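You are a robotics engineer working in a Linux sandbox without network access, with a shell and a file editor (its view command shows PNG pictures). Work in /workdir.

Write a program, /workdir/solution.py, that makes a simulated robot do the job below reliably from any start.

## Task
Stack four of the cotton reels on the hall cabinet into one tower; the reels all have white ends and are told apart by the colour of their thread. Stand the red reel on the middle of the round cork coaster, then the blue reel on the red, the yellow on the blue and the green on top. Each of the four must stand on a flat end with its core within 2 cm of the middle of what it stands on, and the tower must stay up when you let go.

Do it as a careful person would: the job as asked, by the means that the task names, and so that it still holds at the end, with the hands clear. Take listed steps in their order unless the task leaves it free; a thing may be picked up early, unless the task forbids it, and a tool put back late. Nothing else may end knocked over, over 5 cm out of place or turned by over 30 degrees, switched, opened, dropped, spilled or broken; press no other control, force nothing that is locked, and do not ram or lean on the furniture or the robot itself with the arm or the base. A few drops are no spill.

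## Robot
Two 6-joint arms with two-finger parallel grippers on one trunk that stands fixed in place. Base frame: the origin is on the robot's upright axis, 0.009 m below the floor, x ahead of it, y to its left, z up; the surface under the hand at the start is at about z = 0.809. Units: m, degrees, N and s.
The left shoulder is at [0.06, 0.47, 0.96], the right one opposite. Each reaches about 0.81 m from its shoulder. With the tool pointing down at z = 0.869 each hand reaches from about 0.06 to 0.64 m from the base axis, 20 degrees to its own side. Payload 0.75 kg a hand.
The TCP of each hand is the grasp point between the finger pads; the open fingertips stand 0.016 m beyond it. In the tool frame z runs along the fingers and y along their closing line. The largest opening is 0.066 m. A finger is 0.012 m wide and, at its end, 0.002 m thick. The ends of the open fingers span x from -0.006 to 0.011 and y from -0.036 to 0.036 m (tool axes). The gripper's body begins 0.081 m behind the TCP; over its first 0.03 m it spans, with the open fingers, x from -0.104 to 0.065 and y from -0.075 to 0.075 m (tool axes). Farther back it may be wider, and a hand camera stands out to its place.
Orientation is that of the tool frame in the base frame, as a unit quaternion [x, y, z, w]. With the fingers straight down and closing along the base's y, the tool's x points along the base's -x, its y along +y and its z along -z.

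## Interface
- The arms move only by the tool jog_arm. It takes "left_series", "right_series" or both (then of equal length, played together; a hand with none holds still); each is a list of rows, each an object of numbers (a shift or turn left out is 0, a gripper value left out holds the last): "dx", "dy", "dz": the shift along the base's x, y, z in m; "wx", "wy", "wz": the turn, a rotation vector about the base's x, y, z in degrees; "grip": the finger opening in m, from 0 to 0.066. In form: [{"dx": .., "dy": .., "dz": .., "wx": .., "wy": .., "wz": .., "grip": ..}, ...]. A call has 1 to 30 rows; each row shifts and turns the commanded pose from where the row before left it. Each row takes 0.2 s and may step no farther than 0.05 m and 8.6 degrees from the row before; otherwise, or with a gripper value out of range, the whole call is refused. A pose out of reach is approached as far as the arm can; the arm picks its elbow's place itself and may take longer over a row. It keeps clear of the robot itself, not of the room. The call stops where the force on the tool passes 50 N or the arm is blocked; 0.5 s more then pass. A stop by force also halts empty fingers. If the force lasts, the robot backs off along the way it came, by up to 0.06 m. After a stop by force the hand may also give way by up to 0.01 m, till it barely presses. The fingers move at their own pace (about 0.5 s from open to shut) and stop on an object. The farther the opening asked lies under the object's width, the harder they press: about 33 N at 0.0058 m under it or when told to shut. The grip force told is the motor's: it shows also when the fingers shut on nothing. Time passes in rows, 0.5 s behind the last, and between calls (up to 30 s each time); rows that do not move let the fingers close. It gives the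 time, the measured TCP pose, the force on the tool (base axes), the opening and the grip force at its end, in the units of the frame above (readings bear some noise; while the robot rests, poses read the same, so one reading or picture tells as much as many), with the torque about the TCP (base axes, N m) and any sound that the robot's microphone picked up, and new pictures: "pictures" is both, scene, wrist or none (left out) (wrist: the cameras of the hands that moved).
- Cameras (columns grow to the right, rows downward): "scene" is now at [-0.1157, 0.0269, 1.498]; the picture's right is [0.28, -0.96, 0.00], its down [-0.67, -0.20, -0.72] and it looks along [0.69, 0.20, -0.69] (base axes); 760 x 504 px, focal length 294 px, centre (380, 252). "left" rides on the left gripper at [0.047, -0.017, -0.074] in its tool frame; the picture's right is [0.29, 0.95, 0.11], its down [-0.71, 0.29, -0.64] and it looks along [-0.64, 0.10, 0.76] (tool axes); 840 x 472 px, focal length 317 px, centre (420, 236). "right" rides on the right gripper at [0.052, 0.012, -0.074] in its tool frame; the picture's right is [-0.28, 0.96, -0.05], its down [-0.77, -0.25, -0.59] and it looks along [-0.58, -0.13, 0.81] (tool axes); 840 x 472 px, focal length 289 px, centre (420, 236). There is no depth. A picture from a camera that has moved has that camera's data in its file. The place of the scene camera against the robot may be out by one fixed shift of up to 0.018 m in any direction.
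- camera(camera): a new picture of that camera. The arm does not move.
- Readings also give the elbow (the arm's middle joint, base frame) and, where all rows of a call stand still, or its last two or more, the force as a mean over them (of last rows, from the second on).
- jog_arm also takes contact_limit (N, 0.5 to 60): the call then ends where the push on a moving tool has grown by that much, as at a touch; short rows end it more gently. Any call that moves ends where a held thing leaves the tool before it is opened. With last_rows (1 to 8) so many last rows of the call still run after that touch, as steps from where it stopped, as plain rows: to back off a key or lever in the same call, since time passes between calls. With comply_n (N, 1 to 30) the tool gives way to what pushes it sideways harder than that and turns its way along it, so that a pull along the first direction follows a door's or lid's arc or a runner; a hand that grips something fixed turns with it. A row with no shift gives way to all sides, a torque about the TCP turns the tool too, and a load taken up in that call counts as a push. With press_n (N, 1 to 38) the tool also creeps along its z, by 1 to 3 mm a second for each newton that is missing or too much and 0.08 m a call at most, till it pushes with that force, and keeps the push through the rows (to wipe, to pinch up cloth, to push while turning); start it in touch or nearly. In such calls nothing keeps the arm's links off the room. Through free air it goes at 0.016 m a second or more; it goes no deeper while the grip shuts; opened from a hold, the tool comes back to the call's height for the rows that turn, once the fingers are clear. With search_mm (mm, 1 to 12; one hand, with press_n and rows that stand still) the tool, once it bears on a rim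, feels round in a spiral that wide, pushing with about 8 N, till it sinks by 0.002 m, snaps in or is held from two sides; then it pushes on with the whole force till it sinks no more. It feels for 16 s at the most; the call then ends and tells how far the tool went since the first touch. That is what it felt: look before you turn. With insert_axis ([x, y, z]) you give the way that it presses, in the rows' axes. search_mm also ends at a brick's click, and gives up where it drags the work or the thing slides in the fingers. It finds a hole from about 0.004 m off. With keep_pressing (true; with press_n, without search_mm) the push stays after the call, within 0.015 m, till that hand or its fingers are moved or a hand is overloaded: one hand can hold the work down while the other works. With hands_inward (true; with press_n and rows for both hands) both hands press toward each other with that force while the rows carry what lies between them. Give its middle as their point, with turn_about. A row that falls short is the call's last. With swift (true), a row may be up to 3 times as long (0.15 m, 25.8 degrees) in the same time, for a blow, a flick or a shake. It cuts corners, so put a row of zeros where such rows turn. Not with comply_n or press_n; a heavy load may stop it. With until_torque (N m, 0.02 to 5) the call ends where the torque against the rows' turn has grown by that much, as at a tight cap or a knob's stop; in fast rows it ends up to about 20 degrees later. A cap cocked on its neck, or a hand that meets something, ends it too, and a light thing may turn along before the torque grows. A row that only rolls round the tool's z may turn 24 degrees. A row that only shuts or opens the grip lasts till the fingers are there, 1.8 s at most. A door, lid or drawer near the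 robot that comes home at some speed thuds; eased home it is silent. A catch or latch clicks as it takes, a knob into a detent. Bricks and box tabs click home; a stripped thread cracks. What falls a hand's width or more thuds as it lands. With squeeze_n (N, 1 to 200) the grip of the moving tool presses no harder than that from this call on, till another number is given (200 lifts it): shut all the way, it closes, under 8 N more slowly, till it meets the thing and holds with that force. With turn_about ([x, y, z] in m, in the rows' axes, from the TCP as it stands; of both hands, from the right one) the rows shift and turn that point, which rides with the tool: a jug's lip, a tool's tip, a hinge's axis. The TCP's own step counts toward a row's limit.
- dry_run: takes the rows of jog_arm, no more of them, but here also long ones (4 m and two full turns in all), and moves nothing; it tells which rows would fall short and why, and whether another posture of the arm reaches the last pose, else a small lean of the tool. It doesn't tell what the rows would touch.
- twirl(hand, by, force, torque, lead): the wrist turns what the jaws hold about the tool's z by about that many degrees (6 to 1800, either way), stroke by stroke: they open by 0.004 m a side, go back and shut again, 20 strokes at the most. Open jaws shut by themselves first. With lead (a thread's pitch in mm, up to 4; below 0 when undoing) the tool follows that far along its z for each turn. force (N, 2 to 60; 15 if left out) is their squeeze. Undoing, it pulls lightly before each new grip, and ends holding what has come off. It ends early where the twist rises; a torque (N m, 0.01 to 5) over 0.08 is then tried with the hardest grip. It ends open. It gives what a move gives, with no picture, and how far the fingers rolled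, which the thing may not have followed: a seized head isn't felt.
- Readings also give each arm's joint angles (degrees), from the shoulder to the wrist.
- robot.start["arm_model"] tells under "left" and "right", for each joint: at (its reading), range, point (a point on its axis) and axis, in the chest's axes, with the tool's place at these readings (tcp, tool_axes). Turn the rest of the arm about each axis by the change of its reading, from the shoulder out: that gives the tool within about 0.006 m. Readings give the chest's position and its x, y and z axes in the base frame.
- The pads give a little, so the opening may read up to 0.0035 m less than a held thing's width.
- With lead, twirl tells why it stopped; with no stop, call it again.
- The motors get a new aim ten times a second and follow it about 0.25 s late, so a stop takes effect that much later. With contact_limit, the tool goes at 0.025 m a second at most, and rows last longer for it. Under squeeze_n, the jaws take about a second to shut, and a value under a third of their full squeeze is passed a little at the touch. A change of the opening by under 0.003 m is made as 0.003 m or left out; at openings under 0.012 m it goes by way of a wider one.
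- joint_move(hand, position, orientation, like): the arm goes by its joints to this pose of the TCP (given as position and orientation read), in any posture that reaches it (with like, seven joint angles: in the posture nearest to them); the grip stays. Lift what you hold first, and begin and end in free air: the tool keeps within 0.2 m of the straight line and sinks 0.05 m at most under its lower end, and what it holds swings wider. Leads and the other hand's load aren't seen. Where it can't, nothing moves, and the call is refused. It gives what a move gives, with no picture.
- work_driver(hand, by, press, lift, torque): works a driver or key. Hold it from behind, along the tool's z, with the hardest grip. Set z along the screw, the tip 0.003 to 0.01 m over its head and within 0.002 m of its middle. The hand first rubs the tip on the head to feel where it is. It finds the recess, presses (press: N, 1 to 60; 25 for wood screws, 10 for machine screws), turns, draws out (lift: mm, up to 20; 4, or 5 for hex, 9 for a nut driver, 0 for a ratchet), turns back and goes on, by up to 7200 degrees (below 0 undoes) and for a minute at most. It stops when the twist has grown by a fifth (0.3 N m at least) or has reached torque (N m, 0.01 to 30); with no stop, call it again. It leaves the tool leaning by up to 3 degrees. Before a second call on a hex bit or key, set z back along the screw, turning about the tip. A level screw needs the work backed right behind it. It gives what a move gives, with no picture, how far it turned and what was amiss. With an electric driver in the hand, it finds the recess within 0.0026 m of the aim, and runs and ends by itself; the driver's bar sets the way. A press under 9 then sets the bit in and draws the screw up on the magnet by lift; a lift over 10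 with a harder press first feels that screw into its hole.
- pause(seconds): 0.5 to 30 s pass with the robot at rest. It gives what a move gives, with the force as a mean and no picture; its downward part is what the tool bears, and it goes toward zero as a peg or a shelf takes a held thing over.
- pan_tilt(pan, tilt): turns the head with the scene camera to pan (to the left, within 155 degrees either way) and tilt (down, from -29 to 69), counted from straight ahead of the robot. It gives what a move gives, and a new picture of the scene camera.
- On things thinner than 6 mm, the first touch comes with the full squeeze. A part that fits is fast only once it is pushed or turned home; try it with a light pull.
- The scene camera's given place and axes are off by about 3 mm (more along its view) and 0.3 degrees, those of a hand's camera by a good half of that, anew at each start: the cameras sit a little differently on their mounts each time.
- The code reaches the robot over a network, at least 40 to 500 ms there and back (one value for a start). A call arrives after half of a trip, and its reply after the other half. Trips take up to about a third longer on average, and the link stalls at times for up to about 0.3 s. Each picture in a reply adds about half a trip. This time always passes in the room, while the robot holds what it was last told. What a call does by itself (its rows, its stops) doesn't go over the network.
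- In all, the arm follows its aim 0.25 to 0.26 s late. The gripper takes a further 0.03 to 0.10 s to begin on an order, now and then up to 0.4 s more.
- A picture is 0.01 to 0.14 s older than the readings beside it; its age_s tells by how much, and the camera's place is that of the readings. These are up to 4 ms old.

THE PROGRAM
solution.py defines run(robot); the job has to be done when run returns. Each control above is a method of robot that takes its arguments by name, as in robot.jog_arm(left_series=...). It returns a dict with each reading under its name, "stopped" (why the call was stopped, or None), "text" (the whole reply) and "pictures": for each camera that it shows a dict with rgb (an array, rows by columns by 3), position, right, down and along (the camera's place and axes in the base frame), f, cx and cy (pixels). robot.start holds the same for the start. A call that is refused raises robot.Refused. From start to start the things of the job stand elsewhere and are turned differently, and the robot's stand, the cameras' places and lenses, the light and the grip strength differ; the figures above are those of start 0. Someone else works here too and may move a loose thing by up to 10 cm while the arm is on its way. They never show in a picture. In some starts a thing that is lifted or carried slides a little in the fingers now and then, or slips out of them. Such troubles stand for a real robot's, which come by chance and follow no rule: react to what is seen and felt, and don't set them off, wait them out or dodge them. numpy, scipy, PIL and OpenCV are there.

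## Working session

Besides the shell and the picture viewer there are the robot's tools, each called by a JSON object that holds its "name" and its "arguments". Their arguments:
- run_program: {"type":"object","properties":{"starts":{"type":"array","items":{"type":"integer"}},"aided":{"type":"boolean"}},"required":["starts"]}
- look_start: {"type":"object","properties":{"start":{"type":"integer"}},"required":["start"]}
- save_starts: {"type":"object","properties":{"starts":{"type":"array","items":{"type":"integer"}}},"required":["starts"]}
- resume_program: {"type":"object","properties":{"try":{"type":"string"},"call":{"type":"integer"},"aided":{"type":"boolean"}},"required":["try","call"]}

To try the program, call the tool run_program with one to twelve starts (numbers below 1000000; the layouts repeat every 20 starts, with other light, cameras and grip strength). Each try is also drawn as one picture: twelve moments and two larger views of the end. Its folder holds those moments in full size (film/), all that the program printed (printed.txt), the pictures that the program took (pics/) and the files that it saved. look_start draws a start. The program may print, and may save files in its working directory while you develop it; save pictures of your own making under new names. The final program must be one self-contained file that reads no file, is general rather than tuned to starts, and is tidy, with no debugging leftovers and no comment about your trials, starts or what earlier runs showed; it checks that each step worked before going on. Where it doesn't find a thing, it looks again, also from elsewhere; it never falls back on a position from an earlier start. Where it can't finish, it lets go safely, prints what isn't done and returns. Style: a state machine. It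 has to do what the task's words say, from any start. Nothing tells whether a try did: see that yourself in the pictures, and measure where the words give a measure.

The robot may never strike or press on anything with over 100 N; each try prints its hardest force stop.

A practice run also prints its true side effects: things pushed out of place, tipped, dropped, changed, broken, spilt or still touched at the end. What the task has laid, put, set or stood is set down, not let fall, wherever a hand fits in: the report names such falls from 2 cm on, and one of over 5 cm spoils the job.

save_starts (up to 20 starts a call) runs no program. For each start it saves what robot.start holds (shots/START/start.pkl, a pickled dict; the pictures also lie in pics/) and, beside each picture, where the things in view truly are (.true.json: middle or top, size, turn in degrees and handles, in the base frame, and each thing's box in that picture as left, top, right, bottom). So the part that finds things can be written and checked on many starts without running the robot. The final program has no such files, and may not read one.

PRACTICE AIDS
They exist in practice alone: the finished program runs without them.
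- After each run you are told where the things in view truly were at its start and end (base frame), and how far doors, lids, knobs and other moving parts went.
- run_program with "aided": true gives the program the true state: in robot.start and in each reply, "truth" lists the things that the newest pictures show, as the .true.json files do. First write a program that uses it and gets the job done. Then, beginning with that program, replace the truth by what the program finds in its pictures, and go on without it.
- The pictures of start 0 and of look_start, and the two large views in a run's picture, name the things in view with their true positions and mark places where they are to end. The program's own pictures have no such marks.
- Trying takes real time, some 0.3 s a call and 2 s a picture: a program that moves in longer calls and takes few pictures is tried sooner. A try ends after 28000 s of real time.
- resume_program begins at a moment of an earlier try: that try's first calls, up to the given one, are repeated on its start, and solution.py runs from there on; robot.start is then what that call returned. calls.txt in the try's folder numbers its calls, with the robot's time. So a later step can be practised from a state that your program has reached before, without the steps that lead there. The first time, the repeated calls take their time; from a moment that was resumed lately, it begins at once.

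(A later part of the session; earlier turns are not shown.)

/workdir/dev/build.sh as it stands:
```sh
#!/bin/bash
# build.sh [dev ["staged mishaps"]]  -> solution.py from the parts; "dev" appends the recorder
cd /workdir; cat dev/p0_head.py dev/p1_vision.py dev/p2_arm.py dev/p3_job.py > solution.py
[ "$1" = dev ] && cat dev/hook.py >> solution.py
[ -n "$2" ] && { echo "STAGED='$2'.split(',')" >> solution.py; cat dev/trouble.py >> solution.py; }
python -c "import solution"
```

```bash
cd /workdir && sed -n 1,420p dev/p3_job.py
```

```text
# ---------------------------------------------------------------- the state machine

class State(Enum):
    SURVEY = auto()     # map the top with the scene camera, choose the next reel
    SEARCH = auto()     # something is missing: look from elsewhere
    PLAN = auto()       # choose the hand, the grasp and the goal
    SIGHT = auto()      # find the reel with the hand camera
    GRASP = auto()      # close in on it and shut the fingers
    LIFT = auto()
    CARRY = auto()      # bring it over its goal and find that with the hand camera
    REFIND = auto()     # the goal is not where it was: map again, reel in hand
    STACK = auto()      # lower it by sight onto the coaster or the tower
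    PUT_DOWN = auto()   # or lower it onto a free spot
    RELEASE = auto()
    CHECK = auto()      # see that it stands as it should
    WITHDRAW = auto()   # rise straight up, clear of it
    RECOVER = auto()
    GIVE_UP = auto()
    DONE = auto()


class Job:
    """Each state is a method of the same name that returns the next state."""

    # Head pan and tilt, and how far aside the hands wait, for repeated surveys.
    LOOKS = ((0, 48, 0.73), (12, 54, 0.85), (-12, 42, 0.45))
    MAX_SETBACKS, MAX_STEPS = 22, 450

    def __init__(self, robot):
        self.robot = robot
        self.arms = [Arm(robot, side) for side in HANDS]
        self.stacked = 0        # reels that were set on the tower and seen to stand there
        self.looks = self.refinds = 0
        self.doubted = []       # reels of the map that a hand camera did not confirm
        self.shunned = []       # tool poses at which a step did not work
        self.map = self.planner = self.move = self.drop = None
        self.loose = {}         # colour: reel on the map
        self.reel = None        # the reel being moved, on the map
        self.seen = None        # the same reel as the hand camera last saw it
        self.held = None        # the same reel in the tool frame
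        self.held_up = None     # the direction in the tool frame that was up at the grasp
        self.rest = None        # the point on which it is to rest, in the arm's frame

    def run(self):
        state, steps, setbacks = State.SURVEY, 0, 0
        while state is not State.DONE:
            steps += 1
            if steps > self.MAX_STEPS or setbacks > self.MAX_SETBACKS:
                state = State.GIVE_UP
            try:
                state = getattr(self, state.name.lower())()
            except (Setback, self.robot.Refused) as trouble:
                print(f"{state.name}: {trouble}")
                setbacks += 1
                state = State.DONE if state is State.GIVE_UP else State.RECOVER

    # ---- looking and deciding

    def survey(self):
        pan, tilt, aside = self.LOOKS[self.looks]
        for arm in sorted(self.arms, key=lambda a: a is not self.arm):
            arm.park(aside)
        self.draw_map(pan, tilt)
        if len(self.map.tower) < self.stacked or self.missing():
            return State.SEARCH
        return self.choose_reel()

    def draw_map(self, pan, tilt):
        picture = self.robot.pan_tilt(pan=pan, tilt=tilt)["pictures"]["scene"]
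        self.map = Map(View(picture, far=True))
        self.loose = {}
        for colour, candidates in self.map.candidates.items():
            likely = [reel for reel in candidates if self.doubts_about(reel) < 2]
            if likely:
                self.loose[colour] = likely[0]

    def doubts_about(self, reel):
        return sum(r.colour == reel.colour and norm(r.centre - reel.centre) < 0.012
                   for r in self.doubted)

    def missing(self):
        """The name of a thing that is needed now but is not on the map."""
        if self.map.coaster is None:
            return "coaster"
        count = len(self.map.tower)
        if count <= self.stacked and count < len(ORDER) and ORDER[count] not in self.loose:
            return ORDER[count]
        return None

    def search(self):
        self.looks = (self.looks + 1) % len(self.LOOKS)
        if self.looks:
            return State.SURVEY
        for arm in self.arms:
            if self.missing():
                self.sweep(arm)
        if self.missing():
            print(f"Could not find: {self.missing()}")
            return State.GIVE_UP
        return self.choose_reel()

    def sweep(self, arm):
        """Pass a hand camera over the top until nothing is missing."""
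        self.arm = arm
        for x, aside in ((0.38, 0.6), (0.26, 0.3), (0.38, 0.3), (0.38, 0.0), (0.26, 0.0)):
            place = np.array([x, aside * arm.shoulder[1], ROUGH_HEIGHT + COASTER_THICKNESS])
            arm.go(place + 0.2 * UP, tool_axes(0, 10), look=True)
            if self.missing() == "coaster":
                coaster = find_coaster(arm.view, place + [0.06, 0, 0] + level_grid(0.1, 0.005))
                if coaster is not None:
                    self.map.find_tower(self.map.view, coaster - arm.offset)
            else:
                anywhere = Reel(self.missing(), Map.MIDDLE + HALF * UP + arm.offset, UP)
                reel = search_reel(arm.view, anywhere, 0.6)
                if reel is not None and reel.score > GOOD_FIT:
                    self.loose[reel.colour] = reel.moved(-arm.offset)
            if not self.missing():
                break
        arm.park()

    def choose_reel(self):
        """The next reel in the order, unless another one is in its way."""
        self.looks = 0
        tower = self.map.tower
        self.stacked = min(self.stacked, len(tower))
        if self.stacked == len(ORDER):
            print("Done: the tower stands on the coaster, " + ", ".join(ORDER) + ".")
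            return State.DONE
        in_the_way = [reel for reel in self.loose.values()
                      if norm(flat(reel.centre - self.map.coaster)) < 0.04]
        if len(tower) > self.stacked:
            self.reel = tower[-1]
        elif in_the_way and not tower:
            self.reel = in_the_way[-1]
        else:
            self.reel = self.loose[ORDER[self.stacked]]
        return State.PLAN

    def make_planner(self):
        reels = self.map.tower + list(self.loose.values())
        others = [reel for reel in reels if reel.colour != self.reel.colour]
        self.planner = Planner(self.map, self.reel, others, self.stacked, self.shunned)

    def plan(self):
        self.make_planner()
        self.move = self.planner.plan(self.arms, self.reel.colour == ORDER[self.stacked])
        if self.move is None:
            self.doubted.append(self.reel)
            raise Setback(f"no clear way to move the {self.reel.colour} reel")
        if self.move.arm is not self.arm:
            self.arm.park()
            self.arm = self.move.arm
        return State.SIGHT

    def travel(self, position, axes):
        """Go over whatever is in the way, come down to a pose and take a picture there."""
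        arm = self.arm
        if norm(flat(position - arm.position)) > 0.02 or angle(arm.axes[:, 1], axes[:, 1]) > 8:
            offset = arm.offset if arm.calibrated else 0.02 * UP
            first, last = self.planner.travel_heights(arm.position - offset, position - offset)
            arm.rise_to(first + offset[2])
            arm.go(flat(position) + (last + offset[2]) * UP, axes,
                   speed=0.15 if self.held is None else 0.1)
        arm.go(position, axes, speed=0.06, look=True)
        if norm(position + arm.into_reach(position, axes) - arm.position) > 0.035:
            raise Setback(f"the {arm.side} hand did not get where it was sent")

    # ---- picking up

    def sight(self):
        arm, grasp = self.arm, self.move.grasp
        if abs(arm.opening - grasp.opening) > 0.004:
            arm.grip(grasp.opening)
        expected = self.reel.moved(arm.offset)
        for lookout in ([0.02, 0, -0.11], [0.07, 0, -0.17]):
            self.travel(grasp.position + arm.offset + grasp.axes @ lookout, grasp.axes)
            seen = search_reel(arm.view, expected, 0.12)
            if seen is not None and seen.score > 1.2 * FAIR_FIT:
                break
        else:
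            self.doubted.append(self.reel)
            raise Setback(f"the {self.reel.colour} reel is not where the map has it")
        self.seen = arm.level_on(seen)
        drift = self.seen.centre - expected.centre
        if norm(drift) > (0.02 if arm.calibrated else 0.032) and not self.doubts_about(self.reel):
            self.doubted.append(self.reel)
            raise Setback(f"the {self.reel.colour} reel has moved")
        arm.offset, arm.calibrated = arm.offset + drift, True
        turned = abs(self.seen.axis @ self.reel.axis) < np.cos(np.radians(10))
        self.reel = self.seen.moved(-arm.offset)
        return State.PLAN if turned or norm(drift) > 0.012 else State.GRASP

    def grasp(self):
        arm, axes = self.arm, self.move.grasp.axes
        for back in (0.055, 0.025, 0.008):
            miss = grasp_point(self.seen, axes) - back * axes[:, 2] - arm.position
            arm.go(arm.position + miss, axes if back > 0.01 else None, speed=0.05, look=True)
            self.see_standing(level=back > 0.04)
        for attempt in range(5):
            miss = grasp_point(self.seen, axes) - arm.position
            if norm(flat(miss)) < 0.002 + 0.0007 * attempt and -0.002 < miss[2] < 0.004:
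                break
            arm.nudge(miss, look=True)
            self.see_standing()
        else:
            raise Setback(f"the fingers did not come round the {self.reel.colour} reel")
        arm.offset[2] = self.seen.centre[2] - self.reel.centre[2]
        self.held = self.seen.moved(-arm.position).moved(0, arm.axes.T)
        by_ends = abs(self.held.axis[1]) > 0.7      # the closing fingers will square it up
        self.held.axis = unit(self.held.axis * ([0, 1, 0] if by_ends else [1, 0, 1]))
        self.held_up, self.refinds = UP @ arm.axes, 0
        arm.grip(0.0)
        self.check_grip()
        return State.LIFT

    def see_standing(self, level=False):
        """Follow the reel that the hand is closing in on."""
        view = self.arm.view
        if abs(unit(self.seen.centre - view.place) @ self.seen.axis) > 0.93:
            return      # seen end on, it shows no thread
        reel = fit_reel(view, self.seen, 0.004, 2 if self.seen.upright else 5)
        if reel.score < max(FAIR_FIT, 0.6 * self.seen.score):
            reel = search_reel(view, self.seen, 0.012)
        if reel is None or norm(reel.centre - self.seen.centre) > 0.012:
            raise Setback(f"the {self.reel.colour} reel is no longer seen where it was")
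        self.seen = self.arm.level_on(reel) if level else reel

    def holds(self):
        return 1.4 * THREAD_RADIUS < self.arm.opening < 1.45 * REEL_HEIGHT

    def check_grip(self):
        if not self.holds():
            raise Setback(f"the {self.reel.colour} reel is not in the fingers")

    def see_held(self):
        """Measure anew how the reel sits in the fingers, for it may have slid."""
        self.check_grip()
        arm = self.arm
        reel = track_held_reel(arm.view, self.held.moved(arm.position, arm.axes), arm.axes[:, 1])
        if reel.score < 0.75 * FAIR_FIT:
            raise Setback(f"the {reel.colour} reel cannot be made out in the fingers")
        self.held = reel.moved(-arm.position).moved(0, arm.axes.T)
        self.seen = reel

    def lift(self):
        self.arm.rise_to(self.arm.position[2] + 0.045, look=True)
        self.see_held()
        return State.CARRY

    # ---- setting down

    def held_top(self):
        """The direction in the tool frame that is to point up when the reel is set down."""
        return self.held.axis if self.move.stand else self.held_up

    def over_rest(self, gap, axes):
        """The place of the TCP at which the held reel hangs this far over its rest."""
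        height = gap + depth_below(axes @ self.held.axis)
        return self.rest + height * UP - axes @ self.held.centre

    def righted(self, axes):
        """The tool axes nearest to these at which the held reel is upright."""
        axis = axes @ self.held.axis
        return turn_between(axis * np.sign(axis[2]), UP) @ axes

    def carry(self):
        arm, move = self.arm, self.move
        self.drop = self.planner.release(move, self.held.centre, self.held_top(), slack=5)
        if self.drop is None:
            raise Setback(f"the {self.reel.colour} reel sits badly in the fingers")
        self.rest = move.goal + arm.offset
        if not move.to_tower:
            self.travel(self.over_rest(0.03, self.drop.axes), self.drop.axes)
            return State.PUT_DOWN
        axes = self.righted(self.drop.axes)
        gap = np.interp(angle(axes[:, 2], -UP), (28, 50), (0.006, -0.004))  # keeps the rest in view
        self.travel(self.over_rest(gap, axes) - 0.055 * axes[:, 2], axes)
        within = 0.05 if self.refinds else 0.028
        if not self.seek_rest(within):      # look again, from one side and past the held reel
            axes = tool_axes(bearing(axes[:, 1]) - 90, 33)
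            self.travel(self.rest - axes @ [0, np.copysign(0.055, arm.camera[1]), 0.09], axes)
            if not self.seek_rest(within):
                return State.REFIND
        if norm(self.rest - move.goal - arm.offset) > 0.028:
            arm.offset = self.rest - move.goal
            return State.CARRY
        return State.STACK

    def seek_rest(self, within):
        """Search for the coaster or the tower's top; False if it is not there."""
        self.see_held()
        arm = self.arm
        view, rest = arm.view.without(self.seen), None
        if self.stacked:
            support = search_reel(view, self.support(), within)
            if support is not None and angle(support.axis, UP) < 12:
                rest = arm.level_on(support).centre + HALF * UP
        else:
            layers = [level_grid(within, 0.005) + height * UP for height in (-0.008, 0, 0.008)]
            rest = find_coaster(view, self.rest + np.concatenate(layers))
        if rest is None:
            return False
        # The distance is the picture's weak point: the expected height has a say in it.
        sight, higher = rest - arm.view.place, np.clip((self.rest - rest)[2] / 2, -0.0015, 0.0015)
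        self.rest = rest + sight * higher / sight[2]
        return True

    def support(self):
        return Reel(ORDER[self.stacked - 1], self.rest - HALF * UP, UP)

    def see_rest(self):
        """Follow the coaster or the tower's top under the reel; False if it is not seen."""
        view = self.arm.view.without(self.seen)
        self.rest = flat(self.rest) + UP * min(self.rest[2], self.seen.centre[2] - HALF)
        if self.stacked:
            support = fit_reel(view, self.support(), 0.003, 1, known=UP)
            rest = support.centre + HALF * UP if support.score > 0.75 * FAIR_FIT else None
        else:
            rest = find_coaster(view, self.rest + level_grid(0.01, 0.005))
        if rest is None or norm(rest - self.rest) > 0.012:
            return False
        self.rest = rest
        return True

    def refind(self):
        arm, old_goal = self.arm, self.move.goal
        self.refinds += 1
        if self.refinds > 3:
            raise Setback("the hand camera does not find the place for the reel")
        away = unit(flat(arm.shoulder - old_goal)) * (0.14 + 0.06 * self.refinds)
        self.travel(old_goal + away + 0.075 * UP + arm.offset, tool_axes(arm.heading(old_goal), 5))
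        clutter = self.planner.ground
        self.draw_map(*self.LOOKS[self.refinds - 1][:2])
        self.map.clutter = clutter      # the new picture has the arm in it
        if self.map.coaster is None or len(self.map.tower) < self.stacked:
            return State.REFIND
        self.make_planner()
        self.move.goal = self.planner.tower_top()
        return State.CARRY

    def stack(self):
        arm = self.arm
        for attempt in range(4):
            if attempt:
                arm.rise_to(self.over_rest(0.035, arm.axes)[2])
            axes = self.righted(arm.axes)
            arm.go(self.over_rest(0.022, axes), axes, speed=0.04, look=True)
            borne = min(arm.lead, -0.004) - 0.007   # a lead that free air does not give
            for step in range(10):
                self.see_held()
                if not self.see_rest() and not self.seek_rest(0.02):
                    return State.REFIND
                miss = self.over_rest(0, arm.axes) - arm.position
                gap, aside = -miss[2], norm(flat(miss))
                if angle(self.righted(arm.axes)[:, 2], arm.axes[:, 2]) > 5 + attempt:
                    break
                down = gap < 0.001 or arm.lead < borne
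                if gap < 0.0045 and aside < (0.003 if down else 0.002) + 0.0002 * (step + attempt):
                    if not down:
                        self.touch_down(gap, 0.001 if self.stacked else 0.002)
                    if self.sits_well():
                        return State.RELEASE
                    break
                if down:
                    self.rest = self.rest + UP * np.clip(gap / 2, 0, 0.003)
                    break
                sink = min(0.55 * gap, gap - 0.003 - 0.5 * aside)
                arm.nudge(flat(miss) - max(sink, 0.0005 if gap > 0.003 else 0) * UP, look=True)
        raise Setback(f"the {self.reel.colour} reel could not be lined up")

    def touch_down(self, gap, doubt):
        """Lower by a gap that is known within some doubt; stop where the hand is borne."""
        arm, start, asked = self.arm, self.arm.position[2], 0.0
        step = max(gap - doubt, 0.001)
        while step > 0.0004:
            arm.nudge(-step * UP, speed=0.012)
            asked += step
            sunk = start - arm.position[2]
            if asked - sunk > (0.003 if sunk > gap - 2 * doubt else 0.009):
                return
            step = min(gap + doubt - sunk, 0.002)

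    def sits_well(self):
        self.arm.look()
        self.see_held()
        if not self.see_rest():
            return False
        miss = self.over_rest(0, self.arm.axes) - self.arm.position
        return norm(flat(miss)) < (0.0045 if self.stacked else 0.008) and miss[2] > -0.004

    def put_down(self):
        self.check_grip()
        self.arm.go(self.over_rest(0.012, self.arm.axes), speed=0.04)
        self.touch_down(self.arm.position[2] - self.over_rest(0, self.arm.axes)[2], 0.009)
        return State.RELEASE

    def release(self):
        arm = self.arm
        arm.nudge(np.zeros(3), lead=max(arm.lead, 0.008))   # else the hand sinks as it opens
        arm.grip(REEL_HEIGHT + 0.008)
        self.held = None
        arm.grip(self.drop.opening)
        if arm.opening < REEL_HEIGHT + 0.008:
            raise Setback("the fingers did not open")
        return State.CHECK if self.move.to_tower else State.WITHDRAW

    def check(self):
        arm, colour = self.arm, self.reel.colour
        arm.look()
        self.seen = fit_reel(arm.view, Reel(colour, self.rest + HALF * UP, UP), 0.004, 2)
        self.rest = flat(self.rest) + UP * (self.seen.centre[2] - HALF)
        if self.seen.score < FAIR_FIT:
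            raise Setback(f"the {colour} reel does not stand where it was set")
        self.see_rest()
        aside = norm(flat(self.seen.centre - self.rest))
        if aside > (0.007 if self.stacked else 0.011):
            raise Setback(f"the {colour} reel stands {1000 * aside:.0f} mm off the middle")
        print(f"The {colour} reel stands, {1000 * aside:.0f} mm from the middle.")
        self.stacked += 1
```

```bash
cd /workdir && sed -n 420,470p dev/p3_job.py; cat dev/p1_vision.py
```

```text
        self.stacked += 1
        return State.WITHDRAW

    def withdraw(self):
        self.arm.rise_to(self.arm.position[2] + 0.035)
        return State.SURVEY

    # ---- when things go wrong

    def recover(self):
        """Get clear. A reel that is still in the fingers goes down on a free spot."""
        arm = self.arm
        arm.look()
        self.shunned.append((arm.position - arm.offset, arm.axes))
        if self.held is None or not self.holds():
            self.held = None
            if arm.opening > REEL_HEIGHT:
                arm.grip(max(arm.opening, NARROW + 0.008))
            return State.WITHDRAW
        spots = self.planner.free_spots(arm.position - arm.offset)
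        for stand, spot in product((True, False), spots):
            self.move = Plan(arm, self.move.grasp, spot, False, stand)
            if self.planner.release(self.move, self.held.centre, self.held_top()) is not None:
                return State.CARRY
        return State.GIVE_UP

    def give_up(self):
        print("Not done: not stacked are " + ", ".join(ORDER[self.stacked:]) + ".")
        arm = self.arm
        if self.held is not None and self.holds():      # back to where it came from
            axes = self.move.grasp.axes
            self.rest = self.reel.centre - depth_below(self.reel.axis) * UP + arm.offset
            self.travel(self.over_rest(0.012, axes), axes)
            self.touch_down(0.012, 0.009)
            arm.grip(self.move.grasp.opening)
        for arm in sorted(self.arms, key=lambda a: a is not self.arm):
            arm.park()
        return State.DONE


def run(robot):
    Job(robot).run()
# ---------------------------------------------------------------- pictures

class View:
    """One picture with its camera, and the maps that are derived from it."""

    def __init__(self, picture, far=False):
        self.far = far
        self.place = np.array(picture["position"], float)
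        self.axes = np.array([picture[k] for k in ("right", "down", "along")], float)
        self.f = picture["f"]
        self.middle = np.array([picture["cx"], picture["cy"]]) - 0.5
        self.rgb = cv2.GaussianBlur(np.asarray(picture["rgb"], np.float32), (0, 0),
                                    0.4 if far else 0.7)
        self.light = np.log(self.rgb.mean(2) + 8)
        r, g, b = np.moveaxis(np.log(self.rgb + 8), 2, 0)
        self.colour = np.dstack([r - (g + b) / 2, 0.866 * (g - b)])
        self.colour += WOOD - self.wood_colour()
        self.saturation = norm(self.colour)
        self.hue = np.degrees(np.arctan2(self.colour[..., 1], self.colour[..., 0]))
        self.visible = np.pad(np.ones_like(self.light[4:-4, 4:-4]), 4)
        self.maps = {}

    def wood_colour(self):
        x, y = np.meshgrid(np.arange(0.22, 0.6, 0.004), np.arange(-0.4, 0.45, 0.004))
        pixels = self.project(np.stack([x, y, np.full_like(x, ROUGH_HEIGHT)], -1))
        colours, peaks = self.sample(self.colour, pixels), self.sample(self.rgb.max(2), pixels)
        warm = (colours.min(2) > 0) & (norm(colours) < 0.6) & (peaks > 55)
        unclipped = warm & (peaks < 252)
        if unclipped.sum() > 0.2 * warm.sum():
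            warm = unclipped
        return np.median(colours[warm], 0) if warm.sum() > 100 else 0.65 * WOOD

    def project(self, points):
        local = (points - self.place) @ self.axes.T
        return self.middle + self.f * local[..., :2] / np.maximum(local[..., 2:], 1e-3)

    def ray(self, pixels):
        """Directions through the pixels, of unit depth."""
        return (pixels - self.middle) / self.f @ self.axes[:2] + self.axes[2]

    def on_plane(self, pixels, height):
        rays = self.ray(pixels)
        return self.place + rays * (height - self.place[2]) / np.minimum(rays[..., 2:], -1e-3)

    def scale(self, point):
        """Pixels per metre at a point."""
        return self.f / max((point - self.place) @ self.axes[2], 0.03)

    def without(self, *reels):
        """This view with some reels in the foreground masked out."""
        view = copy(self)
        view.visible, view.maps = self.visible.copy(), {}
        for reel in reels:
            corners = self.project(reel.points(0.0008)).round().astype(np.int32)
            cv2.fillConvexPoly(view.visible, cv2.convexHull(corners), 0)
        return view

    @staticmethod
    def sample(image, pixels):
        """The image's values at a two-dimensional array of pixels; zero outside."""
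        return cv2.remap(image, np.clip(pixels, -9, 9999).astype(np.float32), None,
                         cv2.INTER_LINEAR)

    def cached(self, key, make):
        if key not in self.maps:
            self.maps[key] = make().astype(np.float32)
        return self.maps[key]

    def darkness(self):
        """How much darker than its surroundings each pixel is."""
        return self.cached("dark", lambda: np.log(
            cv2.medianBlur(self.rgb.mean(2).astype(np.uint8), 25) + 8.0) - self.light)

    def likeness(self, colour):
        """How much each pixel looks like a thread, a white end, cork or wood: 0 to 1."""
        def near_hue(hue, width):
            return ramp(abs((self.hue - hue + 180) % 360 - 180), 1.3 * width, 0.8 * width)

        def make():
            if colour == "white":
                lit = ramp(self.darkness(), 0.3, 0.05) if self.far else ramp(self.light, 3.1, 3.6)
                return ramp(self.saturation, 0.33, 0.15) * lit
            if colour == "wood":
                return near_hue(WOOD_HUE, 18) * ramp(self.saturation, 0.12, 0.24)
            if colour == "cork":    # not capped at 1: wood in the shade is warm too
                warmth = self.saturation * (1 + 8 / (self.rgb.mean(2) + 4)) - 1.05 * norm(WOOD)
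                return near_hue(WOOD_HUE, 16) * np.maximum(warmth, 0) / 0.2
            hue, width, pale, full = THREADS[colour]
            if self.far:    # small patches are washed out, but stand out by being dark
                return (near_hue(hue, max(width, 22)) * ramp(self.saturation, 0.17, 0.4)
                        * ramp(self.darkness(), 0.1, 0.35))
            lit = ramp(self.rgb.max(2), 12, 40) if colour == "blue" else 1   # not the fingers
            return near_hue(hue, width) * ramp(self.saturation, pale, full) * lit
        return self.cached(colour, make)

    def slope(self, colour, blur):
        """Gradient of a likeness, scaled so that a clean border gives 1."""
        def make():
            steps = np.dstack(np.gradient(self.likeness(colour))[::-1]) * self.visible[..., None]
            return cv2.GaussianBlur(steps, (0, 0), blur) * 2.5 * np.hypot(blur, 0.8)
        return self.cached((colour, blur), make)

    def contrast(self, pixels, normals):
        """Strength of the picture's edges across the normals, whatever their colours."""
        def make():
            v, u = np.gradient(8 * np.sqrt(self.rgb + 8), axis=(0, 1))
            return np.dstack([(u * u).mean(2), (u * v).mean(2), (v * v).mean(2)])
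        uu, uv, vv = np.moveaxis(self.sample(self.cached("edges", make), pixels), -1, 0)
        u, v = normals[..., 0], normals[..., 1]
        return 0.5 * np.log1p(abs(uu * u * u + 2 * uv * u * v + vv * v * v))

    def patches(self, colour, least):
        """Middle and area of each patch of a thread's colour, largest first."""
        mask = (self.likeness(colour) > 0.5).astype(np.uint8)
        if not self.far:
            mask = cv2.morphologyEx(mask, cv2.MORPH_OPEN, np.ones((3, 3), np.uint8))
        _, _, stats, middles = cv2.connectedComponentsWithStats(mask)
        found = [(m, s[cv2.CC_STAT_AREA]) for m, s in zip(middles[1:], stats[1:])]
        return sorted((p for p in found if p[1] >= least), key=lambda p: -p[1])


# ---------------------------------------------------------------- reels in a picture

@dataclass
class Reel:
    colour: str
    centre: np.ndarray
    axis: np.ndarray
    score: float = 0.0      # how well the colours along its outline agree
    sharpness: float = 0.0  # how closely its outline follows the edges

    @property
    def upright(self):
        return abs(self.axis[2]) > 0.75

    def points(self, grow=0.0):
        """Points round the ends and the waist."""
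        around, height = np.meshgrid(np.radians(np.arange(0, 360, 22.5)), [-1, 0, 1])
        radius = END_RADIUS + grow
        local = np.stack([radius * np.cos(around), radius * np.sin(around),
                          (HALF + grow) * height], -1)
        return self.centre + local.reshape(-1, 3) @ frame_around(self.axis)

    def moved(self, shift, rotation=np.eye(3)):
        """This reel turned about the origin, then shifted."""
        return replace(self, centre=rotation @ self.centre + shift, axis=rotation @ self.axis)


# The stretches of a reel's outline: the thread's borders with the two ends, the
# thread's sides, and the rims of the near and the far end against the background.
BORDERS, SIDES, RIM, FAR_RIM = slice(0, 28), slice(28, 40), slice(40, 64), slice(64, 78)


def outline(view, centres, axes):
    """Pixels and inward normals along the outlines of a batch of reels."""
    sight = view.place - centres
    along = (sight * axes).sum(-1, keepdims=True)
    across = sight - along * axes
    axes = np.where(along < 0, -axes, axes)
    front = unit(across)
    side = np.cross(axes, front)
    limb = np.arccos(np.minimum(THREAD_RADIUS / (norm(across) + 1e-9), 1))[:, None]
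    inner = HALF - END_THICKNESS
    heights = np.linspace(-0.9 * inner, 0.4 * inner, 7)

    def arc(first, last, count=15):
        return np.radians(np.linspace(first, last, count))[None]

    pixels, normals = [], []
    for radius, around, height in ((END_RADIUS, arc(55, -55), inner),
                                   (THREAD_RADIUS, arc(-70, 70), -inner),
                                   (THREAD_RADIUS, limb, heights),
                                   (THREAD_RADIUS, -limb, heights[::-1]),
                                   (END_RADIUS, arc(66, 90, 4), inner),
                                   (END_RADIUS, arc(-90, -66, 4), inner),
                                   (END_RADIUS, limb, np.linspace(inner, HALF, 3)),
                                   (END_RADIUS, -limb, np.linspace(HALF, inner, 3)),
                                   (END_RADIUS, arc(90, 270), HALF),
                                   (END_RADIUS, arc(-80, -40, 5), -HALF),
                                   (END_RADIUS, arc(40, 80, 5), -HALF),
                                   (END_RADIUS, limb, np.linspace(-HALF, -inner, 4)),
                                   (END_RADIUS, -limb, np.linspace(-inner, -HALF, 4))):
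        line = view.project(centres[:, None] + np.reshape(height, (1, -1, 1)) * axes[:, None]
                            + radius * np.cos(around)[..., None] * front[:, None]
                            + radius * np.sin(around)[..., None] * side[:, None])
        pixels.append((line[:, 1:] + line[:, :-1]) / 2)
        normals.append(unit(np.diff(line, axis=1))[..., ::-1] * [1, -1])
    return np.concatenate(pixels, 1), np.concatenate(normals, 1)


def agreement(view, colour, pixels, normals, blur):
    """How well the colours change across each outline point as a reel's would: up to 1."""
    thread = (view.sample(view.slope(colour, blur), pixels) * normals).sum(-1)
    white = (view.sample(view.slope("white", blur), pixels) * normals).sum(-1)
    fits = 0.65 * thread - 0.35 * white
    fits[:, SIDES] = thread[:, SIDES]
    fits[:, RIM.start:] = white[:, RIM.start:]
    return fits


def fit_reel(view, guess, slack, lean, known=np.zeros(3)):
    """Fit a reel's outline to a close picture, within about slack (m) and lean (degrees).

    Along the direction `known`, the guess is better than the picture and is kept.
    """
    shifts = frame_around(known if known.any() else guess.centre - view.place)
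    leans = frame_around(guess.axis)[:2]
    lean = np.radians(lean)
    scale = view.scale(guess.centre)
    depth = 0 if known.any() else norm(guess.centre - view.place) / REEL_HEIGHT
    doubt = np.array([2 * slack, 2 * slack, 2 * slack, lean, lean])

    def pose(x):
        return guess.centre + x[:, :3] @ shifts, unit(guess.axis + x[:, 3:] @ leans)

    def score(x, blur, sharp):
        pixels, normals = outline(view, *pose(x))
        fits = agreement(view, guess.colour, pixels, normals, blur)
        if sharp is not None:
            fits[:, SIDES] *= 0.3     # sheen and shade falsify the colour there
            fits = 0.6 * sharp * (fits + view.contrast(pixels, normals))
        return fits.mean(1) - 0.01 * np.square(x / doubt).sum(1)

    def refine(x, reach, sharp=None):
        blur, sway = max(1.0, round(0.6 * reach * scale)), min(lean, 40 * reach)
        spread = [reach, reach, min(reach, 0.003) * depth, sway, sway]
        return maximise(lambda rows: score(rows, blur, sharp), x, spread)

    def judge(x):
        pixels, normals = outline(view, *pose(x[None]))
        weights = view.sample(view.visible, pixels)
        fits = agreement(view, guess.colour, pixels, normals, max(1.0, round(0.0006 * scale)))
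        sharpness = np.mean(weights * (fits + view.contrast(pixels, normals)))
        weights[:, RIM.start:] *= 0.4
        near, far = np.split(pixels[:, BORDERS], 2, axis=1)
        thread = 0.7 * near + 0.3 * far[:, ::-1]
        dye = np.where(view.sample(view.visible, thread) > 0.5,
                       view.sample(view.likeness(guess.colour), thread), 0.2).mean()
        return ramp(dye, 0.03, 0.2) * (fits * weights).sum() / max(weights.sum(), 24), sharpness

    rough = refine(refine(np.zeros(5), slack), 0.0016)
    fine = refine(rough, 0.0007, view.sample(view.visible, outline(view, *pose(rough[None]))[0]))
    centres, axes = pose(fine[None])
    return Reel(guess.colour, centres[0], axes[0], *np.maximum(judge(rough), judge(fine)))


def track_held_reel(view, last, hinge):
    """Fit a reel that may have slid between the fingers, or swung about their closing line."""
    still = fit_reel(view, last, 0.002, 1.5, known=last.centre - view.place)
    if (norm(still.centre - last.centre) < 0.001 and angle(still.axis, last.axis) < 1.5
            and still.sharpness > 0.9 * last.sharpness):
        return still
    tries = [fit_reel(view, Reel(last.colour, still.centre, turn(hinge * swing) @ last.axis), 0.006, 4)
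             for swing in range(-40, 41, 10)]
    best = fit_reel(view, max(tries, key=lambda reel: reel.sharpness), 0.002, 2)
    return max(tries + [best, still], key=lambda reel: reel.sharpness + 0.04 * (reel is still))


def search_reel(view, expected, within):
    """Find a reel, standing or lying, in a close picture near where it is expected."""
    attitudes = [(expected.axis, 6), (UP, 6)] + [(axis, 15) for axis in RING[:len(RING) // 2:6]]
    guesses = []
    for middle, area in view.patches(expected.colour, 40)[:8]:
        centre = view.on_plane(middle, expected.centre[2])
        share = area / (2 * THREAD_RADIUS * view.scale(centre)) ** 2
        if norm(centre - expected.centre) < within + 0.03 and 0.03 < share < 4:
            for axis, lean in attitudes:
                thread = outline(view, centre[None], axis[None])[0][0, :RIM.start].mean(0)
                guesses.append((view.on_plane(2 * middle - thread, centre[2]), axis, lean))
    best = None
    for centre, axis, lean in guesses + [(expected.centre, expected.axis, 6)]:
        reel = Reel(expected.colour, centre, axis)
        for slack in (0.008, 0.003):
            reel = fit_reel(view, reel, slack, lean)
        near = norm(reel.centre - expected.centre) < within
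        if near and reel.score > (best.score if best else FAIR_FIT):
            best = reel
            if best.score > GOOD_FIT:
                break
    return best


def match_far_reel(view, colour, centre, axes, within=0.012, rim=True):
    """The best match of a reel in a distant picture, on a level grid about a centre."""
    centres = centre + level_grid(within, 0.0015)
    best = None
    for axis in axes:
        pixels, normals = outline(view, centres, np.tile(axis, (len(centres), 1)))
        scores = agreement(view, colour, pixels, normals, 0.9)[:, :RIM.stop if rim else RIM.start]
        scores = scores.mean(1)
        if best is None or scores.max() > best.score:
            best = Reel(colour, centres[scores.argmax()], axis, scores.max())
    return best


# ---------------------------------------------------------------- the coaster in a picture

def find_coaster(view, centres):
    """The middle of the coaster's top face, sought about these points; or None."""
    visible = view.visible * (view.light > 3.4)
    visible = cv2.erode(cv2.dilate(visible, np.ones((5, 5))), np.ones((7, 7)))

    def rate(fits, weights):
        return (fits * weights).sum(1) / np.maximum(weights.sum(1), 0.4 * weights.shape[1])

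    inside, outside = (view.project(centres[:, None] + share * COASTER_RADIUS * RING[::2])
                       for share in (0.88, 1.14))
    steps = view.sample(view.likeness("cork"), inside) - view.sample(view.likeness("cork"), outside)
    guess = centres[rate(np.tanh(steps),
                         view.sample(visible, inside) * view.sample(visible, outside)).argmax()]
    shifts = frame_around(guess - view.place)
    depth = 0.5 * norm(guess - view.place) / COASTER_RADIUS

    def rim(x):
        """The outline runs round the top face behind, and round the foot in front."""
        front = (view.place - guess) @ RING.T > COASTER_RADIUS
        points = (guess + (x @ shifts)[:, None] + COASTER_RADIUS * RING
                  - COASTER_THICKNESS * front[:, None] * UP)
        pixels = view.project(points)
        ahead = view.project(points + 0.001 * np.cross(UP, RING))
        return pixels, unit(ahead - pixels)[..., ::-1] * [1, -1]

    def score(x, reach, weights, sharp=0.0):
        """x holds the shifts across and along the line of sight."""
        pixels, normals = rim(x)
        slope = view.slope("cork", max(1.0, round(0.5 * reach * view.scale(guess))))
        fits = np.tanh((view.sample(slope, pixels) * normals).sum(-1))
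        return (rate(fits + sharp * view.contrast(pixels, normals), weights)
                - 0.01 * np.square(x[:, 2] / (0.004 * depth)))

    x = np.zeros(3)
    for reach, sharp in ((0.005, 0.0), (0.002, 0.3)):
        weights = view.sample(visible, rim(x[None])[0])
        x = maximise(lambda rows: score(rows, reach, weights, sharp), x,
                     [reach, reach, reach * depth])
    return guess + x @ shifts if score(x[None], 0.002, weights)[0] > 0.36 else None


# ---------------------------------------------------------------- the map of the cabinet top

class Map:
    """What the scene camera shows of the cabinet top, laid out at ROUGH_HEIGHT."""

    MIDDLE = np.array([0.4, 0.0, ROUGH_HEIGHT])

    def __init__(self, view):
        self.view = view
        self.find_edges(view)
        places = self.MIDDLE + COASTER_THICKNESS * UP + level_grid(0.3, 0.005)
        self.find_tower(view, find_coaster(view, places[self.on_top(places, 0.03)]))
        self.candidates = {c: self.find_loose(view, c) for c in ORDER[len(self.tower):]}
        self.find_clutter(view)

    def find_edges(self, view):
        """The back edge, along which the wall runs, and the front edge."""
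        depths, lengths = np.arange(0.15, 0.8, 0.002), np.arange(-0.35, 0.4, 0.01)

        def profile(image, normal):
            points = depths[:, None, None] * normal + lengths[:, None] * np.cross(UP, normal)
            return view.sample(image, view.project(points + ROUGH_HEIGHT * UP))

        normals = [turn(UP * yaw)[:, 0] for yaw in np.arange(-15, 15.1, 0.5)]
        drops = np.array([-ndimage.gaussian_filter1d(
            profile(view.likeness("wood"), n).mean(1), 1.5, order=1) for n in normals])
        best, at = np.unravel_index((drops * (depths > 0.4)).argmax(), drops.shape)
        self.to_wall, self.back = normals[best], depths[at]
        rise = np.median(ndimage.gaussian_filter1d(
            profile(view.light, self.to_wall), 1.5, axis=0, order=1), axis=1)
        steps = depths[(rise > 0.03) & (depths < self.back - 0.2)]
        self.front = steps.max() if len(steps) else self.back - 0.3

    def on_top(self, points, margin=0.0):
        depth = points @ self.to_wall
        return (depth > self.front + margin) & (depth < self.back - margin)

    def find_tower(self, view, coaster):
        """The reels that stand on the coaster in the right order."""
        self.coaster, self.tower = None, []
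        if coaster is None:
            return
        self.coaster = view.on_plane(view.project(coaster), ROUGH_HEIGHT + COASTER_THICKNESS)
        centre = self.coaster + HALF * UP
        for colour in ORDER:
            reel = match_far_reel(view, colour, centre, [UP], 0.015, rim=False)
            if reel.score < TOWER_FIT or norm(reel.centre - centre) > 0.016:
                break
            self.tower.append(reel)
            centre = reel.centre + REEL_HEIGHT * UP

    def find_loose(self, view, colour):
        """The places where a loose reel of this colour may be, best first."""
        lying = RING[:len(RING) // 2:3]
        found = []
        for middle, area in view.patches(colour, 8):
            centre = view.on_plane(middle, ROUGH_HEIGHT + HALF)
            if self.coaster is not None and norm(flat(centre - self.coaster)) < COASTER_RADIUS:
                centre = view.on_plane(middle, self.coaster[2] + HALF)
            if (self.on_top(centre, -0.03) and abs(centre[1]) < 0.6
                    and area < 1.5 * (REEL_HEIGHT * view.scale(centre)) ** 2):
                standing = match_far_reel(view, colour, centre, [UP], 0.018)
                fallen = match_far_reel(view, colour, centre, lying, 0.009)
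                found.append(standing if standing.score > 0.85 * fallen.score else fallen)
        return sorted((r for r in found if r.score > FAR_FIT), key=lambda r: -r.score)

    def find_clutter(self, view):
        """Ground points of whatever is neither wood nor cork."""
        points = (self.MIDDLE + level_grid(0.54, 0.006)).reshape(181, 181, 3)
        other = view.sample(view.likeness("wood"), view.project(points)) < 0.3
        self.clutter = points[ndimage.binary_opening(other & self.on_top(points, 0.008),
                                                     np.ones((2, 2)))]

    def clutter_without(self, reels):
        """The clutter that is not accounted for by these reels."""
        free = cv2.erode(self.view.without(*reels).visible, np.ones((7, 7)))
        return self.clutter[self.view.sample(free, self.view.project(self.clutter)[None])[0] > 0.5]
```

```bash
cd /workdir && cat dev/hook.py dev/trouble.py; cat dev/t_plan.py; ls; ls runs 2>/dev/null | tail -20
```

```text
# ======== development recorder
import pickle as _pk, time as _tm, traceback as _tb
_LOG=[];_EV=[];_TR=[];_print=print
def print(*a): _TR.append(f'#{len(_LOG)-1} >> '+' '.join(map(str,a)));_print(*a)
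def _mm(v): return '['+' '.join('%.1f'%(1e3*x) for x in v)+']'
class _Rec:
    def __init__(s,r): s._r=r;s.start=r.start;s.Refused=r.Refused;s.keep('start',{},r.start)
    def keep(s,n,k,o):
        c={a:b for a,b in o.items() if a not in('pictures','text')}
        c['pictures']={m:{a:(b if a!='rgb' else cv2.imencode('.png',b)[1]) for a,b in p.items()} for m,p in (o.get('pictures') or {}).items()}
        _LOG.append((n,k,c))
    def __getattr__(s,n):
        def f(**k):
            o=getattr(s._r,n)(**k);s.keep(n,k,o)
            for q in o:
                if 'out of reach' in q: _TR.append(f'#{len(_LOG)-1} OUT OF REACH {"out of reach" in o["text"]} {o[q]}')
            return o
        return f
def _true(p,name='cotton reel'):
    T=[t for t in _LOG[-1][2].get('truth') or [] if t['name']==name]
    if not T: return None
    return min(T,key=lambda t:norm(np.array(t['centre'])-p))
def _err(p,name='cotton reel'):
    t=_true(p,name)
    return '' if t is None else f' err {_mm(p-t["centre"])} tilt {t["tilt"]}'
def _wrap(name,show):
    f=getattr(Job,name)
    def g(s,*a,**k):
        r=f(s,*a,**k)
        try: _TR.append(f'#{len(_LOG)-1} {name}: {show(s,r)}')
        except AttributeError: pass
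        return r
    setattr(Job,name,g)
def _rl(r): return f'{r.colour} {_mm(r.centre)} s{r.score:.2f} lean {angle(r.axis,UP):.1f}'
def _ps(a,p): return f'pitch {np.degrees(np.arctan2(-p.axes[2,0],-p.axes[2,2])):.0f} swivel {np.degrees(np.arctan2(-p.axes[0,1],p.axes[1,1]))-a.heading(p.position):.0f} open {p.opening} cost {p.cost:.1f}'
_wrap('draw_map',lambda s,r:f'coaster {None if s.map.coaster is None else _mm(s.map.coaster)} tower {[round(float(t.score),2) for t in s.map.tower]} '+'; '.join(_rl(x) for x in s.loose.values()))
_wrap('plan',lambda s,r:f'{r.name} {s.reel.colour} {s.arm.side} {_ps(s.arm,s.move.grasp)} tower {s.move.to_tower} stand {s.move.stand}')
_wrap('sight',lambda s,r:f'{r.name} {_rl(s.seen)} offset {_mm(s.arm.offset)} tilt {angle(s.arm.tilt[:,2],UP):.1f}'+_err(s.seen.centre))
_wrap('see_standing',lambda s,r:f'tool {_mm(s.arm.to_tool(s.seen.centre))} s{s.seen.score:.2f} lean {angle(s.seen.axis,UP):.1f} lead {1e3*s.arm.lead:.0f}'+_err(s.seen.centre))
_wrap('see_held',lambda s,r:f'tool {_mm(s.held.centre)} s{s.seen.score:.2f} lean {angle(s.seen.axis,UP):.1f} w {s.arm.opening} lead {1e3*s.arm.lead:.0f}'+_err(s.seen.centre))
_wrap('see_rest',lambda s,r:f'{r} miss {_mm(s.rest+HALF*UP-s.seen.centre)}'+(_err(s.rest-HALF*UP) if s.stacked else _err(s.rest-.003*UP,'coaster')))
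_wrap('carry',lambda s,r:f'{r.name} {_ps(s.arm,s.drop)} rest-goal {_mm(s.rest-s.move.goal-s.arm.offset)}')
_wrap('seek_rest',lambda s,r:f'{r} '+_mm(s.rest-s.move.goal-s.arm.offset)+(_err(s.rest-HALF*UP) if s.stacked else _err(s.rest-.003*UP,'coaster')))
_wrap('touch_down',lambda s,r:f'lead {1e3*s.arm.lead:.1f}')
for _n in('stack','refind','recover','search','grasp','release'): _wrap(_n,lambda s,r:r.name)
def _tap(name):
    f=globals()[name]
    def g(view,*a,**k):
        r=f(view,*a,**k);d=lambda x:vars(x).copy() if isinstance(x,Reel) else x
        _EV.append(dict(fn=name,by=_tb.extract_stack()[-2].name,call=len(_LOG)-1,place=view.place.copy(),axes=view.axes.copy(),a=[d(x) for x in a],k={n:d(x) for n,x in k.items()},r=d(r)));return r
    globals()[name]=g
for _n in('fit_reel','search_reel','find_coaster'): _tap(_n)
def run(robot):
    try: Job(_Rec(robot)).run()
    finally:
        _pk.dump((_LOG,_EV),open('log.pkl','wb'));open('trace.txt','w').write('\n'.join(_TR)+'\n')


# ======== staged mishaps (practice only)
_rng=np.random.default_rng(0);_done=set();_run0=run
def _once(k):
    if k in _done or k not in STAGED: return False
    _done.add(k);_TR.append(f'#{len(_LOG)-1} ***** staged {k}');return True
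def _shift(a=.03,b=.1):
    d=turn(UP*_rng.uniform(0,360))[:,0]*_rng.uniform(a,b);_TR.append(f'shift {_mm(d)}');return d
def _pre(name,f):
    g=getattr(Job,name)
    def h(s,*a,**k): f(s);return g(s,*a,**k)
    setattr(Job,name,h)
def _stale(s):
    c=s.reel.colour
    if _once('stale '+c):
        while True:
            d=_shift()
            if s.map.on_top(s.reel.centre+d,.04): break
        s.map.clutter=s.map.clutter_without([s.reel]);s.reel=s.reel.moved(d)
    if _once('goal '+c):
        while True:
            d=_shift()
            if s.map.on_top(s.map.coaster+d,.07): break
        s.map.coaster=s.map.coaster+d;s.map.tower=[t.moved(d) for t in s.map.tower]
def _late(s):
    if _once('late '+s.reel.colour): s.seen=s.seen.moved(_shift(.015,.06))
def _drop(s):
    a=s.arm;c=s.reel.colour
    if _once('lay '+c):
        a.go(a.position-.022*UP,turn(UP*_rng.uniform(-50,50))@turn(a.axes[:,1]*55)@a.axes)
    elif _once('drop '+c):
        a.go(a.position+.01*UP+flat(s.move.goal-s.reel.centre)*_rng.uniform(0,.5))
    else: return
    a.grip(.04);a.grip(0.0);raise Setback('staged slip')
def _hide():
    g=Job.draw_map
    def h(s,*a):
        g(s,*a)
        for c in ORDER:
            if 'hide '+c in STAGED: s.loose.pop(c,None)
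        if 'hide coaster' in STAGED and not s.stacked: s.map.coaster=None
    Job.draw_map=h
_job=[]
def _slide():
    g=Arm.grip
    def h(a,o):
        if o==0 and _once('slide '+_job[0].reel.colour):
            d=np.array([_rng.uniform(-.005,.005),0,_rng.uniform(-.008,-.003)]);t=_rng.choice([-1,1])*_rng.uniform(8,22);_TR.append(f'slide {_mm(d)} {t:.0f}')
            a.go(a.position+a.axes@d,turn(a.axes[:,1]*t)@a.axes,speed=.02)
        g(a,o)
    Arm.grip=h
def _belief(s):
    if _once('belief '+s.reel.colour):
        s.held=replace(s.held,centre=s.held.centre+np.array([_rng.uniform(-.003,.003),0,-_rng.uniform(.004,.008)]),axis=turn([0,_rng.uniform(-20,20),0])@s.held.axis)
def _fall():
    g=Arm.run
    def h(a,rows,*x,**k):
        far=np.hypot(*(sum(r.get(q,0) for r in rows) for q in('dx','dy')))>.05
        if _job and _job[0].held is not None and far and _once('fall '+_job[0].reel.colour):
            rows=[dict(r) for r in rows]+[{'dx':0.},{'dx':0.},{'dx':0.}];i=_rng.integers(0,len(rows)-5);rows[i]['grip']=.04;rows[i+3]['grip']=0.
        return g(a,rows,*x,**k)
    Arm.run=h
_fall();_slide();_pre('plan',lambda s:_job.insert(0,s));_pre('stack',_belief)
_pre('plan',_stale);_pre('grasp',_late);_pre('carry',_drop);_hide()
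def run(robot):
    global _rng
    _rng=np.random.default_rng(int(1e4*abs(robot.start['left_position'][0]))+int(robot.start['pictures']['scene']['f']));_run0(robot)
import pickle,time,sys,json,types
exec(''.join(open(f'dev/{n}.py').read() for n in('p0_head','p1_vision','p2_arm')))
def yp(arm,p):
    z=p.axes[:,2];y=p.axes[:,1];yaw=np.degrees(np.arctan2(-y[0],y[1]));return '%+d%s(%.1f)'%(round(yaw-arm.heading(p.position)),'n' if p.opening<WIDE else '',p.cost)
for i in range(20):
    s=pickle.load(open(f'shots/{i}/start.pkl','rb'));T=json.load(open(f'shots/{i}/pics/000_scene.true.json'))['things']
    t0=time.time();m=Map(View(s['pictures']['scene'],True));arms=[Arm(types.SimpleNamespace(start=s),h) for h in HANDS]
    co=np.array([t['centre'] for t in T if t['name']=='coaster'][0])+[0,0,.003]
    for a in arms:a.offset=co-m.coaster
    C=np.array([t['centre'] for t in T if 'drawer' not in t['name']]);rad=np.array([max(t['size'])*.65+.02 for t in T if 'size' in t]+[0]*5)[:len(C)]
    m.clutter=m.clutter[(m.view.sample(m.view.rgb.max(2),m.view.project(m.clutter)[None])[0]>45)&(norm(flat(m.clutter[:,None]+co-m.coaster-C))<rad).any(1)]
    loose=[m.candidates[c][0] for c in ORDER];out=[]
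    for k in range(4):
        P=Planner(m,loose[k],loose[k+1:]+m.tower,k,[]);p=P.plan(arms,True)
        m.clutter=m.clutter_without([loose[k]])
        if p is None: out.append('NONE')
        else:
            r=P.release(p,(loose[k].centre-p.grasp.position)@p.grasp.axes,UP@p.grasp.axes)
            out.append(f"{p.arm.side[0]}{'' if p.to_tower else ' RELAY'} p{angle(p.grasp.axes[:,2],-UP):.0f} {yp(p.arm,p.grasp)} {yp(p.arm,r)}")
        m.tower.append(Reel(ORDER[k],m.coaster+UP*(.015+.03*k),UP))
    print(i,' | '.join(out),'%.0fs'%(time.time()-t0))
dev
pics
runs
shots
solution.py
start0
016_start356
017_start301
017_start305
017_start309
017_start311
017_start313
018_start301
018_start305
018_start306
018_start309
018_start311
019_start305
019_start309
019_start322
019_start327
020_start303
020_start304
020_start308
020_start312
020_start317
```

```bash
cd /workdir && (timeout 500 python dev/t_plan.py > /tmp/tp.txt 2>&1 &) ; timeout 500 python dev/t_map2.py 2>&1 | tail -8; sleep 5; cat /tmp/tp.txt; dev/build.sh dev; nproc
```

```text
333 0.614 0.320 [  2 -11   6] 0 0.75/2 0.32L/465|0.56/4 0.49L/487 0.43L/199|0.76/0 0.37/287 0.35L/244|0.76/1 2286
353 0.612 0.320 [ 2 -4  6] 0 0.69/2 0.37L/470|0.46L/3 0.37L/248 0.34L/159|0.64/0 0.40L/428 0.35/292|0.67/3 2408
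2 of 80
2
```

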